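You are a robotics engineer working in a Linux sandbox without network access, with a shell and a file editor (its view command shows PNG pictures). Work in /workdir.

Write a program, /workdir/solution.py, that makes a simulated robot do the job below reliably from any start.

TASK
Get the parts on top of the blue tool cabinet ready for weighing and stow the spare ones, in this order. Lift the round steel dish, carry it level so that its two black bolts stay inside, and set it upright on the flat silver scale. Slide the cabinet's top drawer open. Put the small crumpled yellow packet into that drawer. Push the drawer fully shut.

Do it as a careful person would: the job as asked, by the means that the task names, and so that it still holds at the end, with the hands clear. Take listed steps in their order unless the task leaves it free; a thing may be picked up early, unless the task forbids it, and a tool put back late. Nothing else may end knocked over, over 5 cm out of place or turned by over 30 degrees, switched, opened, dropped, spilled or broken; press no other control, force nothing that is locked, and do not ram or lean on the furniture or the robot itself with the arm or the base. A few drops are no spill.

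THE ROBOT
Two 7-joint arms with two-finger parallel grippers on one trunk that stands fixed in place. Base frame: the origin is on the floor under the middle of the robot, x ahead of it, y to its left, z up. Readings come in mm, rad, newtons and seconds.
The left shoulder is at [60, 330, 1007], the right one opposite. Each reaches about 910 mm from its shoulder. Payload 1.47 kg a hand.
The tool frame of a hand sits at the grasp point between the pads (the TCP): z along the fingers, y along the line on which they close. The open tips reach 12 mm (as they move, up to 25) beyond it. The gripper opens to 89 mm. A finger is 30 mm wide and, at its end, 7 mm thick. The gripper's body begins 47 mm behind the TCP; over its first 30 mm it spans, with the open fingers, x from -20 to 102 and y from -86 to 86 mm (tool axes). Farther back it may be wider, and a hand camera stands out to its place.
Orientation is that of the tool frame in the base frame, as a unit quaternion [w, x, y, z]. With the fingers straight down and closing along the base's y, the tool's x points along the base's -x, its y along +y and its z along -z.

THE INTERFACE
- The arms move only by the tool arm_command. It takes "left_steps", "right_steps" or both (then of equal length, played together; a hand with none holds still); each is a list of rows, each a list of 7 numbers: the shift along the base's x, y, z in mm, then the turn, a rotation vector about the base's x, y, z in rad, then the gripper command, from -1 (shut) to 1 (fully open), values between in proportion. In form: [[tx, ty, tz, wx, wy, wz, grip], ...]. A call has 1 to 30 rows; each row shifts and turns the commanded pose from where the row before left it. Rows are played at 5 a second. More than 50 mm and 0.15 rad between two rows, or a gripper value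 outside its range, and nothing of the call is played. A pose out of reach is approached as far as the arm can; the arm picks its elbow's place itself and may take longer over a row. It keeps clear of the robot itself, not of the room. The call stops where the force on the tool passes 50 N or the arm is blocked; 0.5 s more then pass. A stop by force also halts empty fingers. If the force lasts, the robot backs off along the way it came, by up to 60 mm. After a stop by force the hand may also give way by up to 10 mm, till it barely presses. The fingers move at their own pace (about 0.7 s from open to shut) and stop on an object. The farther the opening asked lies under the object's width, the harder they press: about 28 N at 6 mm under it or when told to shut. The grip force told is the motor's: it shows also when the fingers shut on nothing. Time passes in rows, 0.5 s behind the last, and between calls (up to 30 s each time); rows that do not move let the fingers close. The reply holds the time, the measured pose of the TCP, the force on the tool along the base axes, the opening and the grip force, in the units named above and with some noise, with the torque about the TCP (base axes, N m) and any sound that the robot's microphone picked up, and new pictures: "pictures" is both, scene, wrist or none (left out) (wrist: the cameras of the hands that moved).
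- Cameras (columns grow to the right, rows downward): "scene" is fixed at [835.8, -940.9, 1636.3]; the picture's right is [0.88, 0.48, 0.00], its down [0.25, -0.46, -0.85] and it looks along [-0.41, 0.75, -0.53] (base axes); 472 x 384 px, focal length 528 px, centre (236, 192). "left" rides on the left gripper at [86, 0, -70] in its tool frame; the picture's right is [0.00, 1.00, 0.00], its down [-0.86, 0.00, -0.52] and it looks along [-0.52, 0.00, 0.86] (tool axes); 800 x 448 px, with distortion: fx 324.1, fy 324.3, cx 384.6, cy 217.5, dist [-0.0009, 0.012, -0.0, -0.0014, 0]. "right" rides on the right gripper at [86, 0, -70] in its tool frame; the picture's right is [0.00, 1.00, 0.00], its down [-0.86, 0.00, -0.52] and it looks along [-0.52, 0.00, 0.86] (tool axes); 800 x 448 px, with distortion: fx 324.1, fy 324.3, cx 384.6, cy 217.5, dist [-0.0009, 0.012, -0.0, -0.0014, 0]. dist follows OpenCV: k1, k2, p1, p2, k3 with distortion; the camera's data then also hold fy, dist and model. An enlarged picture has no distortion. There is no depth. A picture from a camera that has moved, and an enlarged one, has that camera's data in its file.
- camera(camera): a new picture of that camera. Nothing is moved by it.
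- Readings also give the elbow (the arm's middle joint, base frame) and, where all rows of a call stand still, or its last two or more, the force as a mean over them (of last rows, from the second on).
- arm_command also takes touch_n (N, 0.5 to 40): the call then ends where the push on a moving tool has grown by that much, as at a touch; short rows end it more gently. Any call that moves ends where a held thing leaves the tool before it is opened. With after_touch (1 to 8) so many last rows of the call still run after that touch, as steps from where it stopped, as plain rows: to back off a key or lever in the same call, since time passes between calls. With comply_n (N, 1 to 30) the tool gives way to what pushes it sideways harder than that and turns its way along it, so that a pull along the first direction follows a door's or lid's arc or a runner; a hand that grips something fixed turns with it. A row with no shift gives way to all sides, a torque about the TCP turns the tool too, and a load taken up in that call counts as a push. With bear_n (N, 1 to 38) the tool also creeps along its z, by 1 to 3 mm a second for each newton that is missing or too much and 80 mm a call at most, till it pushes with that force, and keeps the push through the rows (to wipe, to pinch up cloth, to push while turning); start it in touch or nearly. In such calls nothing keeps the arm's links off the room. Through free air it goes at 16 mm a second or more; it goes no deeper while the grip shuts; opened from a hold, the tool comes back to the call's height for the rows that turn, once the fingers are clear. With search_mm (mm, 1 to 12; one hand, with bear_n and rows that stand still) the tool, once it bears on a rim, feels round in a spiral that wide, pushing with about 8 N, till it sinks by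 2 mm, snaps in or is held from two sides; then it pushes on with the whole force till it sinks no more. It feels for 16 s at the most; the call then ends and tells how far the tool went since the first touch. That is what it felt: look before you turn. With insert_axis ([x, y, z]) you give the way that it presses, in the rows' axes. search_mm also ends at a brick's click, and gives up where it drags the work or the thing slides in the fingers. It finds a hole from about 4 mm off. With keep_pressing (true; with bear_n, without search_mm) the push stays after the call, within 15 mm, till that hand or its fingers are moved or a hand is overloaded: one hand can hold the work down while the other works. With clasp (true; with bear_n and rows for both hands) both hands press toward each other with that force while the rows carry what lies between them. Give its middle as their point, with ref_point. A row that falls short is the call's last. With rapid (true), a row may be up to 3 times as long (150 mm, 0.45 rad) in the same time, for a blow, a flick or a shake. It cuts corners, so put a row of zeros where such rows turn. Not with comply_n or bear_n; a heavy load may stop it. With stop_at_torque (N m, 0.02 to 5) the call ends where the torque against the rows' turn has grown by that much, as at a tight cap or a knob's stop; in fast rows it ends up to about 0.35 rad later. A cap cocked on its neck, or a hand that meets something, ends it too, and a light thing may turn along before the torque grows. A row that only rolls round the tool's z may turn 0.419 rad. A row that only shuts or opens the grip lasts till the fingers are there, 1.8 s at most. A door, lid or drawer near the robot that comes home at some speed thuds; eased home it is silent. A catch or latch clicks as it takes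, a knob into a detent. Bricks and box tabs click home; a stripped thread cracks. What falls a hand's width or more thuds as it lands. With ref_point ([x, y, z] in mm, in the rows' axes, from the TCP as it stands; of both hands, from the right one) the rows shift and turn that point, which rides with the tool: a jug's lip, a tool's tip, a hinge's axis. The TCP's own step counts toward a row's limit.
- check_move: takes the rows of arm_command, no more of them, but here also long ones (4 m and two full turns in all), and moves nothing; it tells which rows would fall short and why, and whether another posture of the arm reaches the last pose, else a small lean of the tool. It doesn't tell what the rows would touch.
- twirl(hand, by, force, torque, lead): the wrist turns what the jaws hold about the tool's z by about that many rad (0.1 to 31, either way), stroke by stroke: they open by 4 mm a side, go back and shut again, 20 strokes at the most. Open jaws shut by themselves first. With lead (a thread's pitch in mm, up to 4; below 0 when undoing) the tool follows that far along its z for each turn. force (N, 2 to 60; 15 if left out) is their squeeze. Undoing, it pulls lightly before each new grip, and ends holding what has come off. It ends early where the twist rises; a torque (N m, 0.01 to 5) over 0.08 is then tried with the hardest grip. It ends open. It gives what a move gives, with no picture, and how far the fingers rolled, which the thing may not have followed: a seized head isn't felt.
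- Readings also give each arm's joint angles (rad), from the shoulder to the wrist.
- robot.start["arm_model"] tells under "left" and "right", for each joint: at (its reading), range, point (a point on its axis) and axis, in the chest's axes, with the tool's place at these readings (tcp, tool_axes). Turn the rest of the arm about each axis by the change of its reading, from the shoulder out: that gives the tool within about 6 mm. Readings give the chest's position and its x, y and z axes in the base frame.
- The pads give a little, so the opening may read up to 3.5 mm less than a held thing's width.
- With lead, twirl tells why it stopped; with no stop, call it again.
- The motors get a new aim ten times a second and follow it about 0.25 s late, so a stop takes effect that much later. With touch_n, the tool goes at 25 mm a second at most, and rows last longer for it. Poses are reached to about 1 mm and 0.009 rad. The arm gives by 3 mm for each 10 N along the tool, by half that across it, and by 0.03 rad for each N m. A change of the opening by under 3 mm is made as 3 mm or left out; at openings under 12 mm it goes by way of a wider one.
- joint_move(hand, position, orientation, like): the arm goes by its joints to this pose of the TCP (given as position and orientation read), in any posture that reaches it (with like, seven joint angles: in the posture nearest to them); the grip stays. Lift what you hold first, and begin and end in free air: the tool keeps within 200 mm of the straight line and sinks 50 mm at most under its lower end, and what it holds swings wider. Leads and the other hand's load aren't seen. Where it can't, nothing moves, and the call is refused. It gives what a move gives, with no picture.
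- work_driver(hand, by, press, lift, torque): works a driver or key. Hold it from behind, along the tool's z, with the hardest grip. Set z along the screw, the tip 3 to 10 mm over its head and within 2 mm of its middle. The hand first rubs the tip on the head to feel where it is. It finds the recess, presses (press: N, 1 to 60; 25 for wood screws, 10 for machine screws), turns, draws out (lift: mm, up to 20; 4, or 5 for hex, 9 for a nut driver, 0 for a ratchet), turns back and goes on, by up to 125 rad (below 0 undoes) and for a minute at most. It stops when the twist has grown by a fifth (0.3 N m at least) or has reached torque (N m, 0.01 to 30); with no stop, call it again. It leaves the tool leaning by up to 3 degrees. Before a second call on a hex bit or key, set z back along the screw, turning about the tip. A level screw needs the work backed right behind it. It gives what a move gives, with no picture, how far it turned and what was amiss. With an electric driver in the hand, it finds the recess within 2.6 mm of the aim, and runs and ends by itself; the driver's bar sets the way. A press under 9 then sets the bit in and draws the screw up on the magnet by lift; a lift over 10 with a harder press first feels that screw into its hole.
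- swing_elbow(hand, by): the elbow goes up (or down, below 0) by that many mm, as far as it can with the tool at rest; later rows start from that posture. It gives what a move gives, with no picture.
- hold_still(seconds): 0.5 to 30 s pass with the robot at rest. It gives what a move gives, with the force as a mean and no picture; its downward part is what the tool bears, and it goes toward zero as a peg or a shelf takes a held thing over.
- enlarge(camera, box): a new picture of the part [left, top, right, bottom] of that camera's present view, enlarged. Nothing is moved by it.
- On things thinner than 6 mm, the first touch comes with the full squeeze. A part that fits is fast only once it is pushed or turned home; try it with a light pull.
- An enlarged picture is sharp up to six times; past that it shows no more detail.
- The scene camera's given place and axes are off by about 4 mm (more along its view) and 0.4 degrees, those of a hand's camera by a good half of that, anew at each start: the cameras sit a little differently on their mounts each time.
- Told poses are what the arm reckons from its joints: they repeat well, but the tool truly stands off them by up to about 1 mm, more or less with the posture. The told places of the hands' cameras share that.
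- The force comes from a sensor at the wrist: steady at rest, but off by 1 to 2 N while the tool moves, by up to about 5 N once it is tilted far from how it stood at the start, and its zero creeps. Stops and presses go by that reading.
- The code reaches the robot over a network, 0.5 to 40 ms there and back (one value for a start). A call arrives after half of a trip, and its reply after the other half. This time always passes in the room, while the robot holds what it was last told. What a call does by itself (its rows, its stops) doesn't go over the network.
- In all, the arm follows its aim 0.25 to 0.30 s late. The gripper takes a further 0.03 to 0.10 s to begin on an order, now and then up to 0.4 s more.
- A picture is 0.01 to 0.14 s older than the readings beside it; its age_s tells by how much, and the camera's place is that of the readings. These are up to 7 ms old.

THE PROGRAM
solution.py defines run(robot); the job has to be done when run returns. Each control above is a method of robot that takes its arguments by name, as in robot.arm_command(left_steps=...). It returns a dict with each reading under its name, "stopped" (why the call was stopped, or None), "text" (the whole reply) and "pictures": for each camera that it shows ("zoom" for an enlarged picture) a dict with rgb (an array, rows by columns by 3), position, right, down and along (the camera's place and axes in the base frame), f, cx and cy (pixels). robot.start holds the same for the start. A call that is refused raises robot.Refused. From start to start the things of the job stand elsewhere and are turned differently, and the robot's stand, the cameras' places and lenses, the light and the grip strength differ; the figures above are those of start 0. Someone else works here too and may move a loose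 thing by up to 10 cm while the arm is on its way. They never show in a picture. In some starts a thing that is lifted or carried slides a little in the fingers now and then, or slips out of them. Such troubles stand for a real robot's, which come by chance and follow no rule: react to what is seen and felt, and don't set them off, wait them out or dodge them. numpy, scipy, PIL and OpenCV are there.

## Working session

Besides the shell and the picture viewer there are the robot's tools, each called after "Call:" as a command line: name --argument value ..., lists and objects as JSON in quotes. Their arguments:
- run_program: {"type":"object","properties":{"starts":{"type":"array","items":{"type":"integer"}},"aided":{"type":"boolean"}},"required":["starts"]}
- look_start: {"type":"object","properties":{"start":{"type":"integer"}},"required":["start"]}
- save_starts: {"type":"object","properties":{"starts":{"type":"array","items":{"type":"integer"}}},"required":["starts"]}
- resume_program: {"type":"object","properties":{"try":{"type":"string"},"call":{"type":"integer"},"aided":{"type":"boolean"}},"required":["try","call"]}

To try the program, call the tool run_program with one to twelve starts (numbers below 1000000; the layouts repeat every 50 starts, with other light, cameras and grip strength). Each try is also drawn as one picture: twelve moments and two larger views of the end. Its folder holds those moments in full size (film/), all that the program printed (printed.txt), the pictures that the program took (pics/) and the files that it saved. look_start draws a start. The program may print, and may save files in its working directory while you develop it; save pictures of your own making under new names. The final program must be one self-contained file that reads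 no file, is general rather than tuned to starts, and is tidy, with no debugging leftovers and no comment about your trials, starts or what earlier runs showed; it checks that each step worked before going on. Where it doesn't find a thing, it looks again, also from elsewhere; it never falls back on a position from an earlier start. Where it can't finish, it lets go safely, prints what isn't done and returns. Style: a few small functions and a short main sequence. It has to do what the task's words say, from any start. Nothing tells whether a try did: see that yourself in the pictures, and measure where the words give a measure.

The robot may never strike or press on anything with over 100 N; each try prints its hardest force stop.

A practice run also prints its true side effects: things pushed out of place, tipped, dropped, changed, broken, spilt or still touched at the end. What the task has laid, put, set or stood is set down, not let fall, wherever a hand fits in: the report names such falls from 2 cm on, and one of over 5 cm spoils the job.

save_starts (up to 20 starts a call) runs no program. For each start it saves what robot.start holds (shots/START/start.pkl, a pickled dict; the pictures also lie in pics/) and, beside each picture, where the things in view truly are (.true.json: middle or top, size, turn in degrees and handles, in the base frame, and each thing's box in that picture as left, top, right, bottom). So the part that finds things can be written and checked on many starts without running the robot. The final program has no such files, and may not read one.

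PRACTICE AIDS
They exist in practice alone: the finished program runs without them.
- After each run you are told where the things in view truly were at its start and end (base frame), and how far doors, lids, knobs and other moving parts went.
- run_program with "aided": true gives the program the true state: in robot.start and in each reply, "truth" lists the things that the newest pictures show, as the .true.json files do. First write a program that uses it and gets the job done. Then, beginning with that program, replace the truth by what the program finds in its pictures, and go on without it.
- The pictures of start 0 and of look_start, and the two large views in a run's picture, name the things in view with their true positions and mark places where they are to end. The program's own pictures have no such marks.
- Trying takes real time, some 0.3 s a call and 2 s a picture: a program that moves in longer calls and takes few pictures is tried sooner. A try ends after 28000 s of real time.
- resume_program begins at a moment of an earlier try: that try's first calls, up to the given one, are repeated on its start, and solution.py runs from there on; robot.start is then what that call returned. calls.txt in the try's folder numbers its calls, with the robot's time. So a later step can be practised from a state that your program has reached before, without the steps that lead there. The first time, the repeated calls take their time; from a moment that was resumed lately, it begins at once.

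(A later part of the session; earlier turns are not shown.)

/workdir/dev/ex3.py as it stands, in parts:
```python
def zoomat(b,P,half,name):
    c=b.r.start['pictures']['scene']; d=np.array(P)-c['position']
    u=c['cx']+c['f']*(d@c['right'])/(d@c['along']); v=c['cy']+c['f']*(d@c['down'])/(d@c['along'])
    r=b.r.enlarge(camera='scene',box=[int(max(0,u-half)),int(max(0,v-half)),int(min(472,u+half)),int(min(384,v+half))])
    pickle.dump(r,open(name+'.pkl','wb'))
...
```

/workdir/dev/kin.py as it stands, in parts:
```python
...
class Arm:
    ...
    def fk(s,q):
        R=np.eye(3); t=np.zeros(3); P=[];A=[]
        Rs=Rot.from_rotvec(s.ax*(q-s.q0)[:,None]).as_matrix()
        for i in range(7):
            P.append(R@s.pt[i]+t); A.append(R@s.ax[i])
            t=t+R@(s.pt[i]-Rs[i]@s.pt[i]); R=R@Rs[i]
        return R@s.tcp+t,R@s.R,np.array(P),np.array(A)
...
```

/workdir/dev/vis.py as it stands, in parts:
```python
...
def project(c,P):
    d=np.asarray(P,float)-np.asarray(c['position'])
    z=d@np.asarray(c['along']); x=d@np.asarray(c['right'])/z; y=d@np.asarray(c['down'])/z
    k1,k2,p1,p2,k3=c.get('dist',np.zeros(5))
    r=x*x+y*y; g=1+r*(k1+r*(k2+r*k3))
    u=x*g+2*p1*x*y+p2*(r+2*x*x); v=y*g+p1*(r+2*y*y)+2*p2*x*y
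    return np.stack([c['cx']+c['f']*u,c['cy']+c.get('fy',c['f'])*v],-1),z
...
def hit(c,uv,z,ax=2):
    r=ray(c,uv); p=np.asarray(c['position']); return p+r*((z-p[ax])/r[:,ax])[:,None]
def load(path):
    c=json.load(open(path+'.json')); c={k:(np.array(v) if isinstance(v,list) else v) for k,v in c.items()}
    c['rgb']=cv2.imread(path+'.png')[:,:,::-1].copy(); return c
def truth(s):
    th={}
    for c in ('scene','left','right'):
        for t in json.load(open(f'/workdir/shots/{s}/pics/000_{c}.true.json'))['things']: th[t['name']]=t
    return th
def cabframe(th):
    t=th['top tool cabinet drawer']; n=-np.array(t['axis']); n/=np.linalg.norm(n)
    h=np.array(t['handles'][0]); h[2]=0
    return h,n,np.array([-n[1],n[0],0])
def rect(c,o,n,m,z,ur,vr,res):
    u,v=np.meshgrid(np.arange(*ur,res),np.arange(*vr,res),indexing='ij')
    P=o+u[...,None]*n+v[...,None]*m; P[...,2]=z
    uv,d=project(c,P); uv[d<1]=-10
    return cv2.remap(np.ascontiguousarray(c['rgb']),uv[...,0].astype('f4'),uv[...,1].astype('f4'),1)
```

```bash
cd /workdir/runs/006_start8; ls pics | grep png; cut -c1-270 printed.txt | head -52
```

```text
000_left.png
000_right.png
000_scene.png
005_left.png
011_left.png
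014_left.png
024_left.png
026_left.png
053_left.png
054_left.png
056_left.png
057_scene.png
061_right.png
jm left t 3.6 [224.9, 615.9, 1220.3] [0.0, 0.866, 0.5, 0.001] F [0.1, -0.7, -0.4] M [0.1, 0.02, -0.01] w 88.9 0.0 q [-1.038, -0.365, -0.005, 1.662, -0.003, 1.843, 0.002] stop None
jm right t 6.8 [224.0, -616.5, 1220.4] [0.001, 0.866, -0.5, 0.0] F [0.2, -0.1, -0.1] M [0.02, 0.02, 0.01] w 88.9 0.1 q [-1.079, -0.361, 0.021, 1.656, 0.005, 1.847, -0.009] stop None
jm left t 8.8 [358.0, 357.8, 1249.9] [-0.161, 0.837, 0.347, 0.391] F [0.5, -0.1, 0.3] M [-0.02, 0.06, 0.04] w 88.9 0.0 q [0.117, -0.923, 0.176, 2.25, -0.602, 1.34, 1.042] stop None
grip left t 10.2 [358.0, 358.0, 1250.0] [-0.16, 0.838, 0.346, 0.39] F [0.5, 0.1, 0.1] M [-0.02, 0.05, 0.02] w 24.7 0.0 q [0.117, -0.923, 0.176, 2.25, -0.6, 1.34, 1.04] stop None
move left t 13.0 [448.9, 399.8, 1055.3] [0.105, 0.632, 0.757, 0.127] F [0.3, -0.6, 0.2] M [0.08, 0.07, 0.02] w 24.7 0.1 q [-0.024, -0.55, -0.124, 2.396, -0.094, 0.963, 1.649] stop None
move left t 15.9 [468.6, 403.1, 998.4] [0.105, 0.633, 0.757, 0.127] F [0.3, -0.6, -0.2] M [0.09, 0.03, 0.03] w 24.7 0.2 q [-0.03, -0.443, -0.134, 2.482, -0.093, 0.77, 1.644] stop None
grip left t 17.3 [468.6, 403.0, 998.3] [0.105, 0.637, 0.753, 0.127] F [0.4, -1.0, -0.2] M [0.14, 0.05, 0.0] w 5.7 27.0 q [-0.028, -0.443, -0.136, 2.484, -0.093, 0.768, 1.632] stop None
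[('steel parts dish', [527.0, 413.0, 977.0], 0)]
move left t 18.9 [469.2, 402.8, 1034.0] [0.104, 0.636, 0.754, 0.125] F [-0.2, -1.0, -2.2] M [0.12, 0.09, 0.03] w 5.7 26.9 q [-0.03, -0.464, -0.127, 2.395, -0.084, 0.883, 1.628] stop None
[('steel parts dish', [527.0, 413.0, 1011.0], 1)]
move left t 21.3 [469.4, 402.8, 999.3] [0.105, 0.636, 0.754, 0.126] F [0.2, -0.9, -0.9] M [0.11, 0.04, 0.03] w 5.7 27.0 q [-0.035, -0.44, -0.129, 2.478, -0.086, 0.771, 1.628] stop None
grip left t 22.4 [469.4, 402.8, 999.2] [0.105, 0.633, 0.757, 0.127] F [0.1, -0.5, -0.2] M [0.06, 0.0, 0.02] w 23.9 0.0 q [-0.038, -0.44, -0.126, 2.478, -0.087, 0.771, 1.641] stop None
move left t 23.4 [449.3, 400.0, 1054.9] [0.109, 0.635, 0.754, 0.125] F [0.1, -0.2, -0.4] M [0.06, -0.01, 0.01] w 23.9 0.0 q [-0.042, -0.552, -0.115, 2.4, -0.073, 0.958, 1.623] stop None
grip left t 24.1 [449.5, 400.2, 1054.8] [0.108, 0.636, 0.754, 0.124] F [0.1, -0.5, -0.1] M [0.07, 0.0, 0.02] w 23.9 0.1 q [-0.042, -0.548, -0.115, 2.398, -0.073, 0.958, 1.623] stop None
move left t 25.0 [444.2, 398.0, 1053.0] [0.128, 0.627, 0.754, 0.152] F [0.2, -0.9, -0.2] M [0.12, 0.01, 0.04] w 23.9 0.0 q [-0.033, -0.62, -0.117, 2.48, -0.106, 0.88, 1.663] stop None
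move left t 28.0 [467.4, 402.6, 997.7] [0.124, 0.631, 0.751, 0.153] F [0.2, -0.4, 0.2] M [0.05, 0.05, 0.01] w 23.9 0.0 q [-0.038, -0.487, -0.127, 2.548, -0.11, 0.682, 1.651] stop None
grip left t 29.9 [467.4, 402.4, 998.6] [0.125, 0.631, 0.75, 0.155] F [0.4, -0.2, 0.3] M [0.01, 0.19, 0.01] w 5.7 27.1 q [-0.04, -0.49, -0.124, 2.552, -0.115, 0.679, 1.655] stop None
[('steel parts dish', [527.0, 413.0, 980.0], 3)]
move left t 32.2 [467.3, 402.8, 1032.1] [0.124, 0.631, 0.75, 0.156] F [0.1, -0.4, -1.7] M [0.03, 0.13, 0.02] w 5.7 27.3 q [-0.042, -0.52, -0.117, 2.475, -0.105, 0.785, 1.648] stop None
[('steel parts dish', [526.0, 414.0, 1014.0], 3)]
move left t 34.6 [467.7, 402.8, 997.8] [0.124, 0.631, 0.75, 0.156] F [0.1, -0.7, -1.7] M [0.08, 0.14, 0.04] w 5.7 27.0 q [-0.049, -0.489, -0.117, 2.552, -0.108, 0.675, 1.649] stop None
grip left t 35.8 [468.0, 402.6, 998.5] [0.127, 0.63, 0.75, 0.155] F [-0.1, -0.6, 0.1] M [0.09, -0.03, 0.02] w 23.9 0.1 q [-0.047, -0.489, -0.12, 2.552, -0.103, 0.675, 1.648] stop None
move left t 36.7 [443.6, 397.7, 1052.5] [0.126, 0.631, 0.75, 0.153] F [0.7, -1.0, -0.1] M [0.12, 0.09, 0.05] w 23.9 0.0 q [-0.028, -0.623, -0.122, 2.484, -0.112, 0.88, 1.656] stop None
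grip left t 37.9 [443.6, 397.9, 1053.0] [0.126, 0.631, 0.75, 0.153] F [0.0, -0.7, 0.0] M [0.09, 0.0, 0.03] w 88.9 0.0 q [-0.028, -0.621, -0.122, 2.482, -0.112, 0.88, 1.656] stop None
move left t 40.2 [357.8, 358.5, 1251.2] [-0.099, 0.89, 0.369, 0.248] F [0.6, -0.3, -0.1] M [0.04, 0.07, 0.05] w 88.9 0.0 q [0.161, -0.742, 0.056, 1.995, -0.403, 1.567, 0.929] stop None
jm left t 42.5 [224.7, 616.7, 1220.1] [0.0, 0.866, 0.5, 0.0] F [0.3, -0.7, -0.1] M [0.11, 0.03, -0.01] w 88.9 0.0 q [-1.07, -0.361, 0.014, 1.658, 0.005, 1.845, -0.009] stop None
jm right t 46.2 [267.4, 266.0, 1130.4] [0.045, 0.254, 0.952, 0.166] F [-0.1, 0.2, 0.0] M [-0.03, -0.01, -0.02] w 88.9 0.1 q [0.503, 0.454, 1.056, 1.307, -0.546, 1.286, -1.098] stop None
grip right t 48.1 [265.7, 266.0, 1130.5] [0.044, 0.254, 0.952, 0.166] F [0.5, 0.2, 0.0] M [-0.02, 0.07, 0.02] w 44.8 0.1 q [0.506, 0.452, 1.056, 1.309, -0.546, 1.286, -1.094] stop None
move right t 49.2 [274.9, 275.4, 1084.5] [0.079, 0.246, 0.921, 0.293] F [0.3, 0.2, -0.1] M [-0.02, 0.04, 0.02] w 44.8 0.1 q [0.283, 0.274, 1.086, 1.761, -0.595, 0.707, -0.99] stop None
160 right hand would fall short: row 1 (row 1: the arm would meet the other arm; short by 90.0 mm and 0.0 rad; no clear posture reaches the last pose from here; it does with the tool turned by [-0.087, 0.227, 0.105] rad about the base axes)
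200 right hand would fall short: row 1 (row 1: the arm would meet the other arm; short by 130.0 mm and 0.0 rad; another posture of the arm reaches the last pose)
240 right hand would fall short: row 1 (row 1: the arm would meet the other arm; short by 170.0 mm and 0.0 rad; another posture of the arm reaches the last pose)
280 right hand would fall short: row 1 (row 1: the arm would meet the other arm; short by 210.0 mm and 0.0 rad; another posture of the arm reaches the last pose)
move right t 50.1 [275.1, 275.3, 1083.2] [0.078, 0.247, 0.92, 0.293] F [0.5, 0.6, 0.2] M [-0.08, 0.08, 0.01] w 44.8 0.1 q [0.283, 0.274, 1.084, 1.763, -0.595, 0.705, -0.99] stop None
grip right t 51.4 [275.1, 275.3, 1083.2] [0.078, 0.247, 0.92, 0.293] F [0.5, 0.5, 0.1] M [-0.06, 0.07, 0.01] w 0.0 20.1 q [0.283, 0.274, 1.084, 1.763, -0.595, 0.705, -0.99] stop None
pull right t 52.2 [275.1, 275.3, 1083.3] [0.078, 0.247, 0.92, 0.293] F [0.5, 0.5, 0.0] M [-0.06, 0.06, 0.02] w 0.0 20.2 q [0.283, 0.274, 1.084, 1.763, -0.595, 0.705, -0.99] stop None
grip right t 53.5 [275.1, 275.3, 1083.3] [0.078, 0.247, 0.92, 0.293] F [0.4, 0.4, 0.2] M [-0.06, 0.06, 0.01] w 44.5 0.0 q [0.283, 0.274, 1.084, 1.763, -0.595, 0.705, -0.99] stop None
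move right t 54.3 [275.1, 275.3, 1083.2] [0.078, 0.247, 0.92, 0.293] F [0.5, 0.5, 0.2] M [-0.07, 0.08, 0.02] w 44.5 0.0 q [0.283, 0.274, 1.084, 1.763, -0.595, 0.705, -0.99] stop None
move right t 55.4 [266.4, 265.8, 1130.6] [0.044, 0.253, 0.952, 0.165] F [0.4, 0.3, 0.2] M [-0.05, 0.06, 0.01] w 44.5 0.0 q [0.511, 0.454, 1.049, 1.304, -0.543, 1.29, -1.101] stop None
jm right t 59.0 [225.6, -615.7, 1220.2] [0.002, 0.866, -0.499, -0.002] F [0.0, 0.1, -0.1] M [-0.01, 0.0, 0.01] w 44.5 0.2 q [-1.068, -0.361, 0.017, 1.658, 0.002, 1.847, -0.003] stop None
jm left t 60.3 [358.3, 357.5, 1249.8] [-0.104, 0.889, 0.37, 0.248] F [0.5, 0.1, 0.2] M [-0.03, 0.06, 0.02] w 88.9 0.1 q [-0.539, -0.85, 0.353, 2.018, -0.014, 1.468, 0.552] stop None
[{'name': 'steel parts dish', 'centre': [527.0, 413.0, 977.0], 'size': [120.0, 117.0, 34.0], 'yaw': 136.0, 'tilt': 0, 'foot_top_z': [960.0, 994.0]}, {'name': 'bench scale pan', 'top': [351.0, 535.0, 978.0], 'size': [146.0, 140.0], 'yaw': 135.0}, {'name': 'top tool cabin
move left t 62.5 [428.0, 203.0, 1049.9] [-0.06, 0.912, 0.379, 0.144] F [0.0, -0.6, 0.3] M [0.08, 0.0, 0.02] w 88.5 0.0 q [-0.548, -0.642, 0.819, 2.243, 0.208, 1.196, 0.927] stop None
time: 62.5
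left_position: [428.0, 203.0, 1049.9]
left_orientation: [-0.06, 0.912, 0.379, 0.144]
left_contact_force: [0.0, -0.6, 0.3]
left_moment: [0.08, 0.0, 0.02]
left_gripper_width: 88.5
left_grip_force: 0.0
left_joint angles: [-0.548, -0.642, 0.819, 2.243, 0.208, 1.196, 0.927]
left_elbow: [-45.0, 221.2, 1263.1]
```

View /workdir/runs/006_start8/film.png

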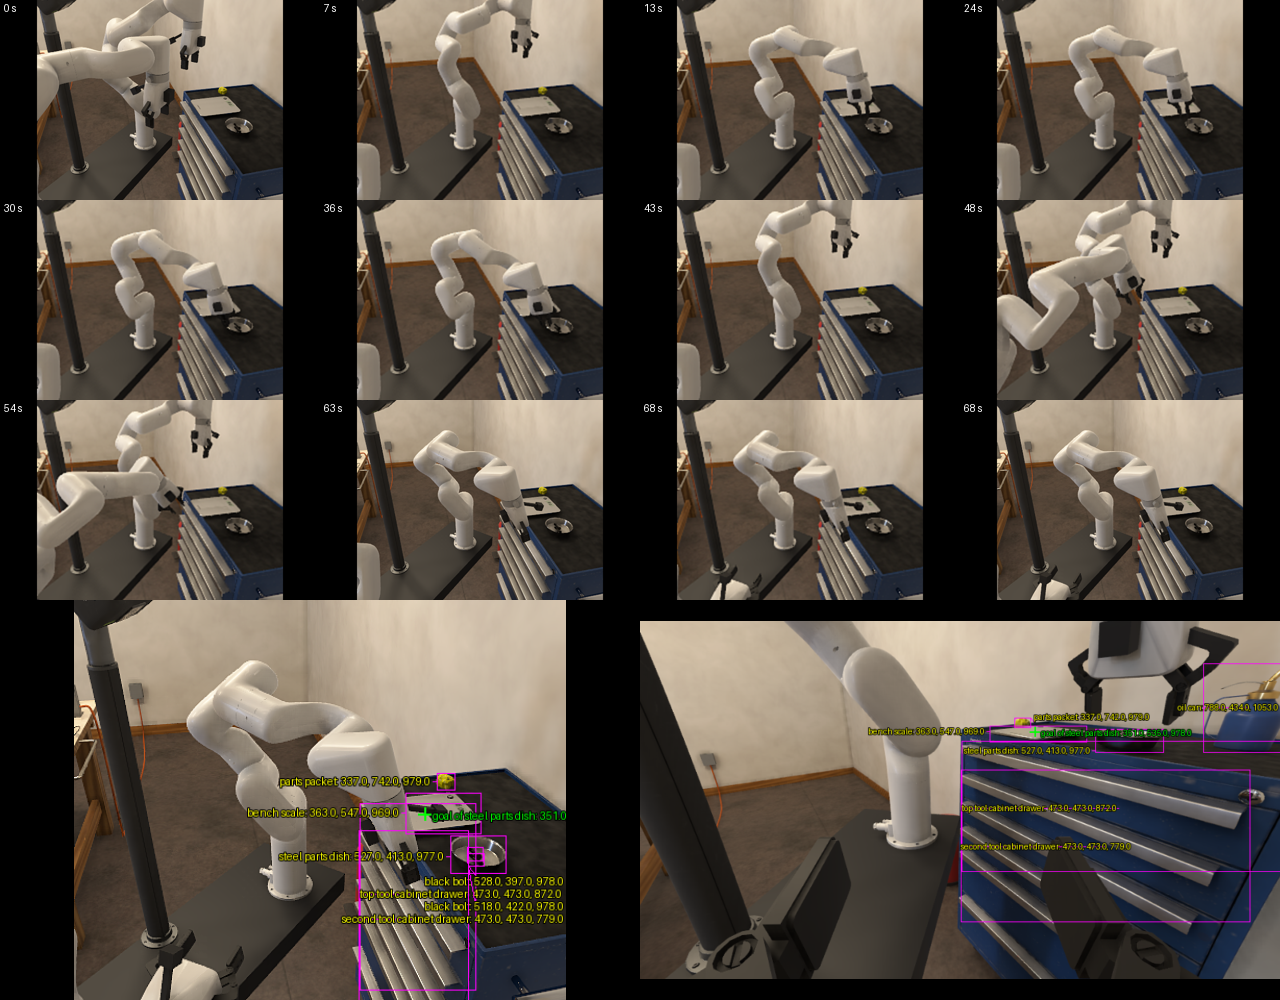

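```bash
cd /workdir; python3 - <<'E'
import sys; sys.path.insert(0,'dev')
from kin import *
from vis import *
np.set_printoptions(precision=0,suppress=True)
st=pickle.load(open('shots/8/start.pkl','rb'))
L=Arm(st,'left');Rr=Arm(st,'right')
t,R,P,A=Rr.fk(np.array([0.283, 0.274, 1.086, 1.761, -0.595, 0.707, -0.99])); print(t,P,'cam',t+R@[95,0,-80])
t,R,P,A=L.fk(np.array([-1.07, -0.361, 0.014, 1.658, 0.005, 1.845, -0.009])); print(t,P)
c=pickle.load(open('shots/0/start.pkl','rb'))['pictures']['scene']
print('post',hit(c,[[112,224]],740), 'bases',hit(c,[[72,314],[217,186]],740))
d='runs/006_start8/pics/'
a=[cv2.imread(d+f) for f in ['005_left.png','053_left.png','056_left.png','061_right.png']]
cv2.imwrite('/tmp/a.png',np.vstack([np.hstack(a[:2]),np.hstack(a[2:])]))
c=load(d+'061_right'); p=c['position']; n=np.array([60,330,0])-p; n[2]=0; n/=np.linalg.norm(n); m=np.array([n[1],-n[0],0])
a,z=np.meshgrid(np.arange(-150,150,.5),np.arange(1100,700,-.5))
P=np.array([60,330,0])+a[...,None]*m+z[...,None]*np.array([0,0,1.])
uv,_=project(c,P); im=cv2.remap(c['rgb'][:,:,::-1].copy(),uv[...,0].astype('f4'),uv[...,1].astype('f4'),1)
for k in range(-140,150,20):
    x=(k+150)*2; cv2.line(im,(x,0),(x,800),(0,160,0),1); cv2.putText(im,str(k),(x,12),0,.4,(0,0,255))
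for k in range(720,1100,20):
    y=(1100-k)*2; cv2.line(im,(0,y),(600,y),(0,160,0),1); cv2.putText(im,str(k),(0,y),0,.4,(0,0,255))
o,n,m=cabframe(truth(8))
im2=rect(load(d+'005_left'),o,n,m,960,(-80,720),(-420,420),1)[:,:,::-1]
im2=(255*(im2/255.)**0.6).astype('u1').copy()
cv2.rectangle(im2,(420-332,80+40),(420+332,80+484),(0,255,0),1)
cv2.imwrite('/tmp/b.png',np.hstack([im,im2]))
E
```

```text
[ 274.  276. 1085.] [[  60. -330. 1007.]
 [  60. -330. 1007.]
 [ 136. -308. 1289.]
 [ 145. -256. 1283.]
 [ 213.   87. 1249.]
 [ 213.   87. 1249.]
 [ 231.  201. 1207.]] cam [ 169.  283. 1150.]
[ 224.  617. 1220.] [[  60.  330. 1007.]
 [  60.  330. 1007.]
 [  10.  239. 1281.]
 [  34.  282. 1300.]
 [ 187.  551. 1467.]
 [ 187.  551. 1467.]
 [ 224.  617. 1370.]]
post [[-98.  -2. 740.]] bases [[  61. -333.  740.]
 [  62.  335.  740.]]
```

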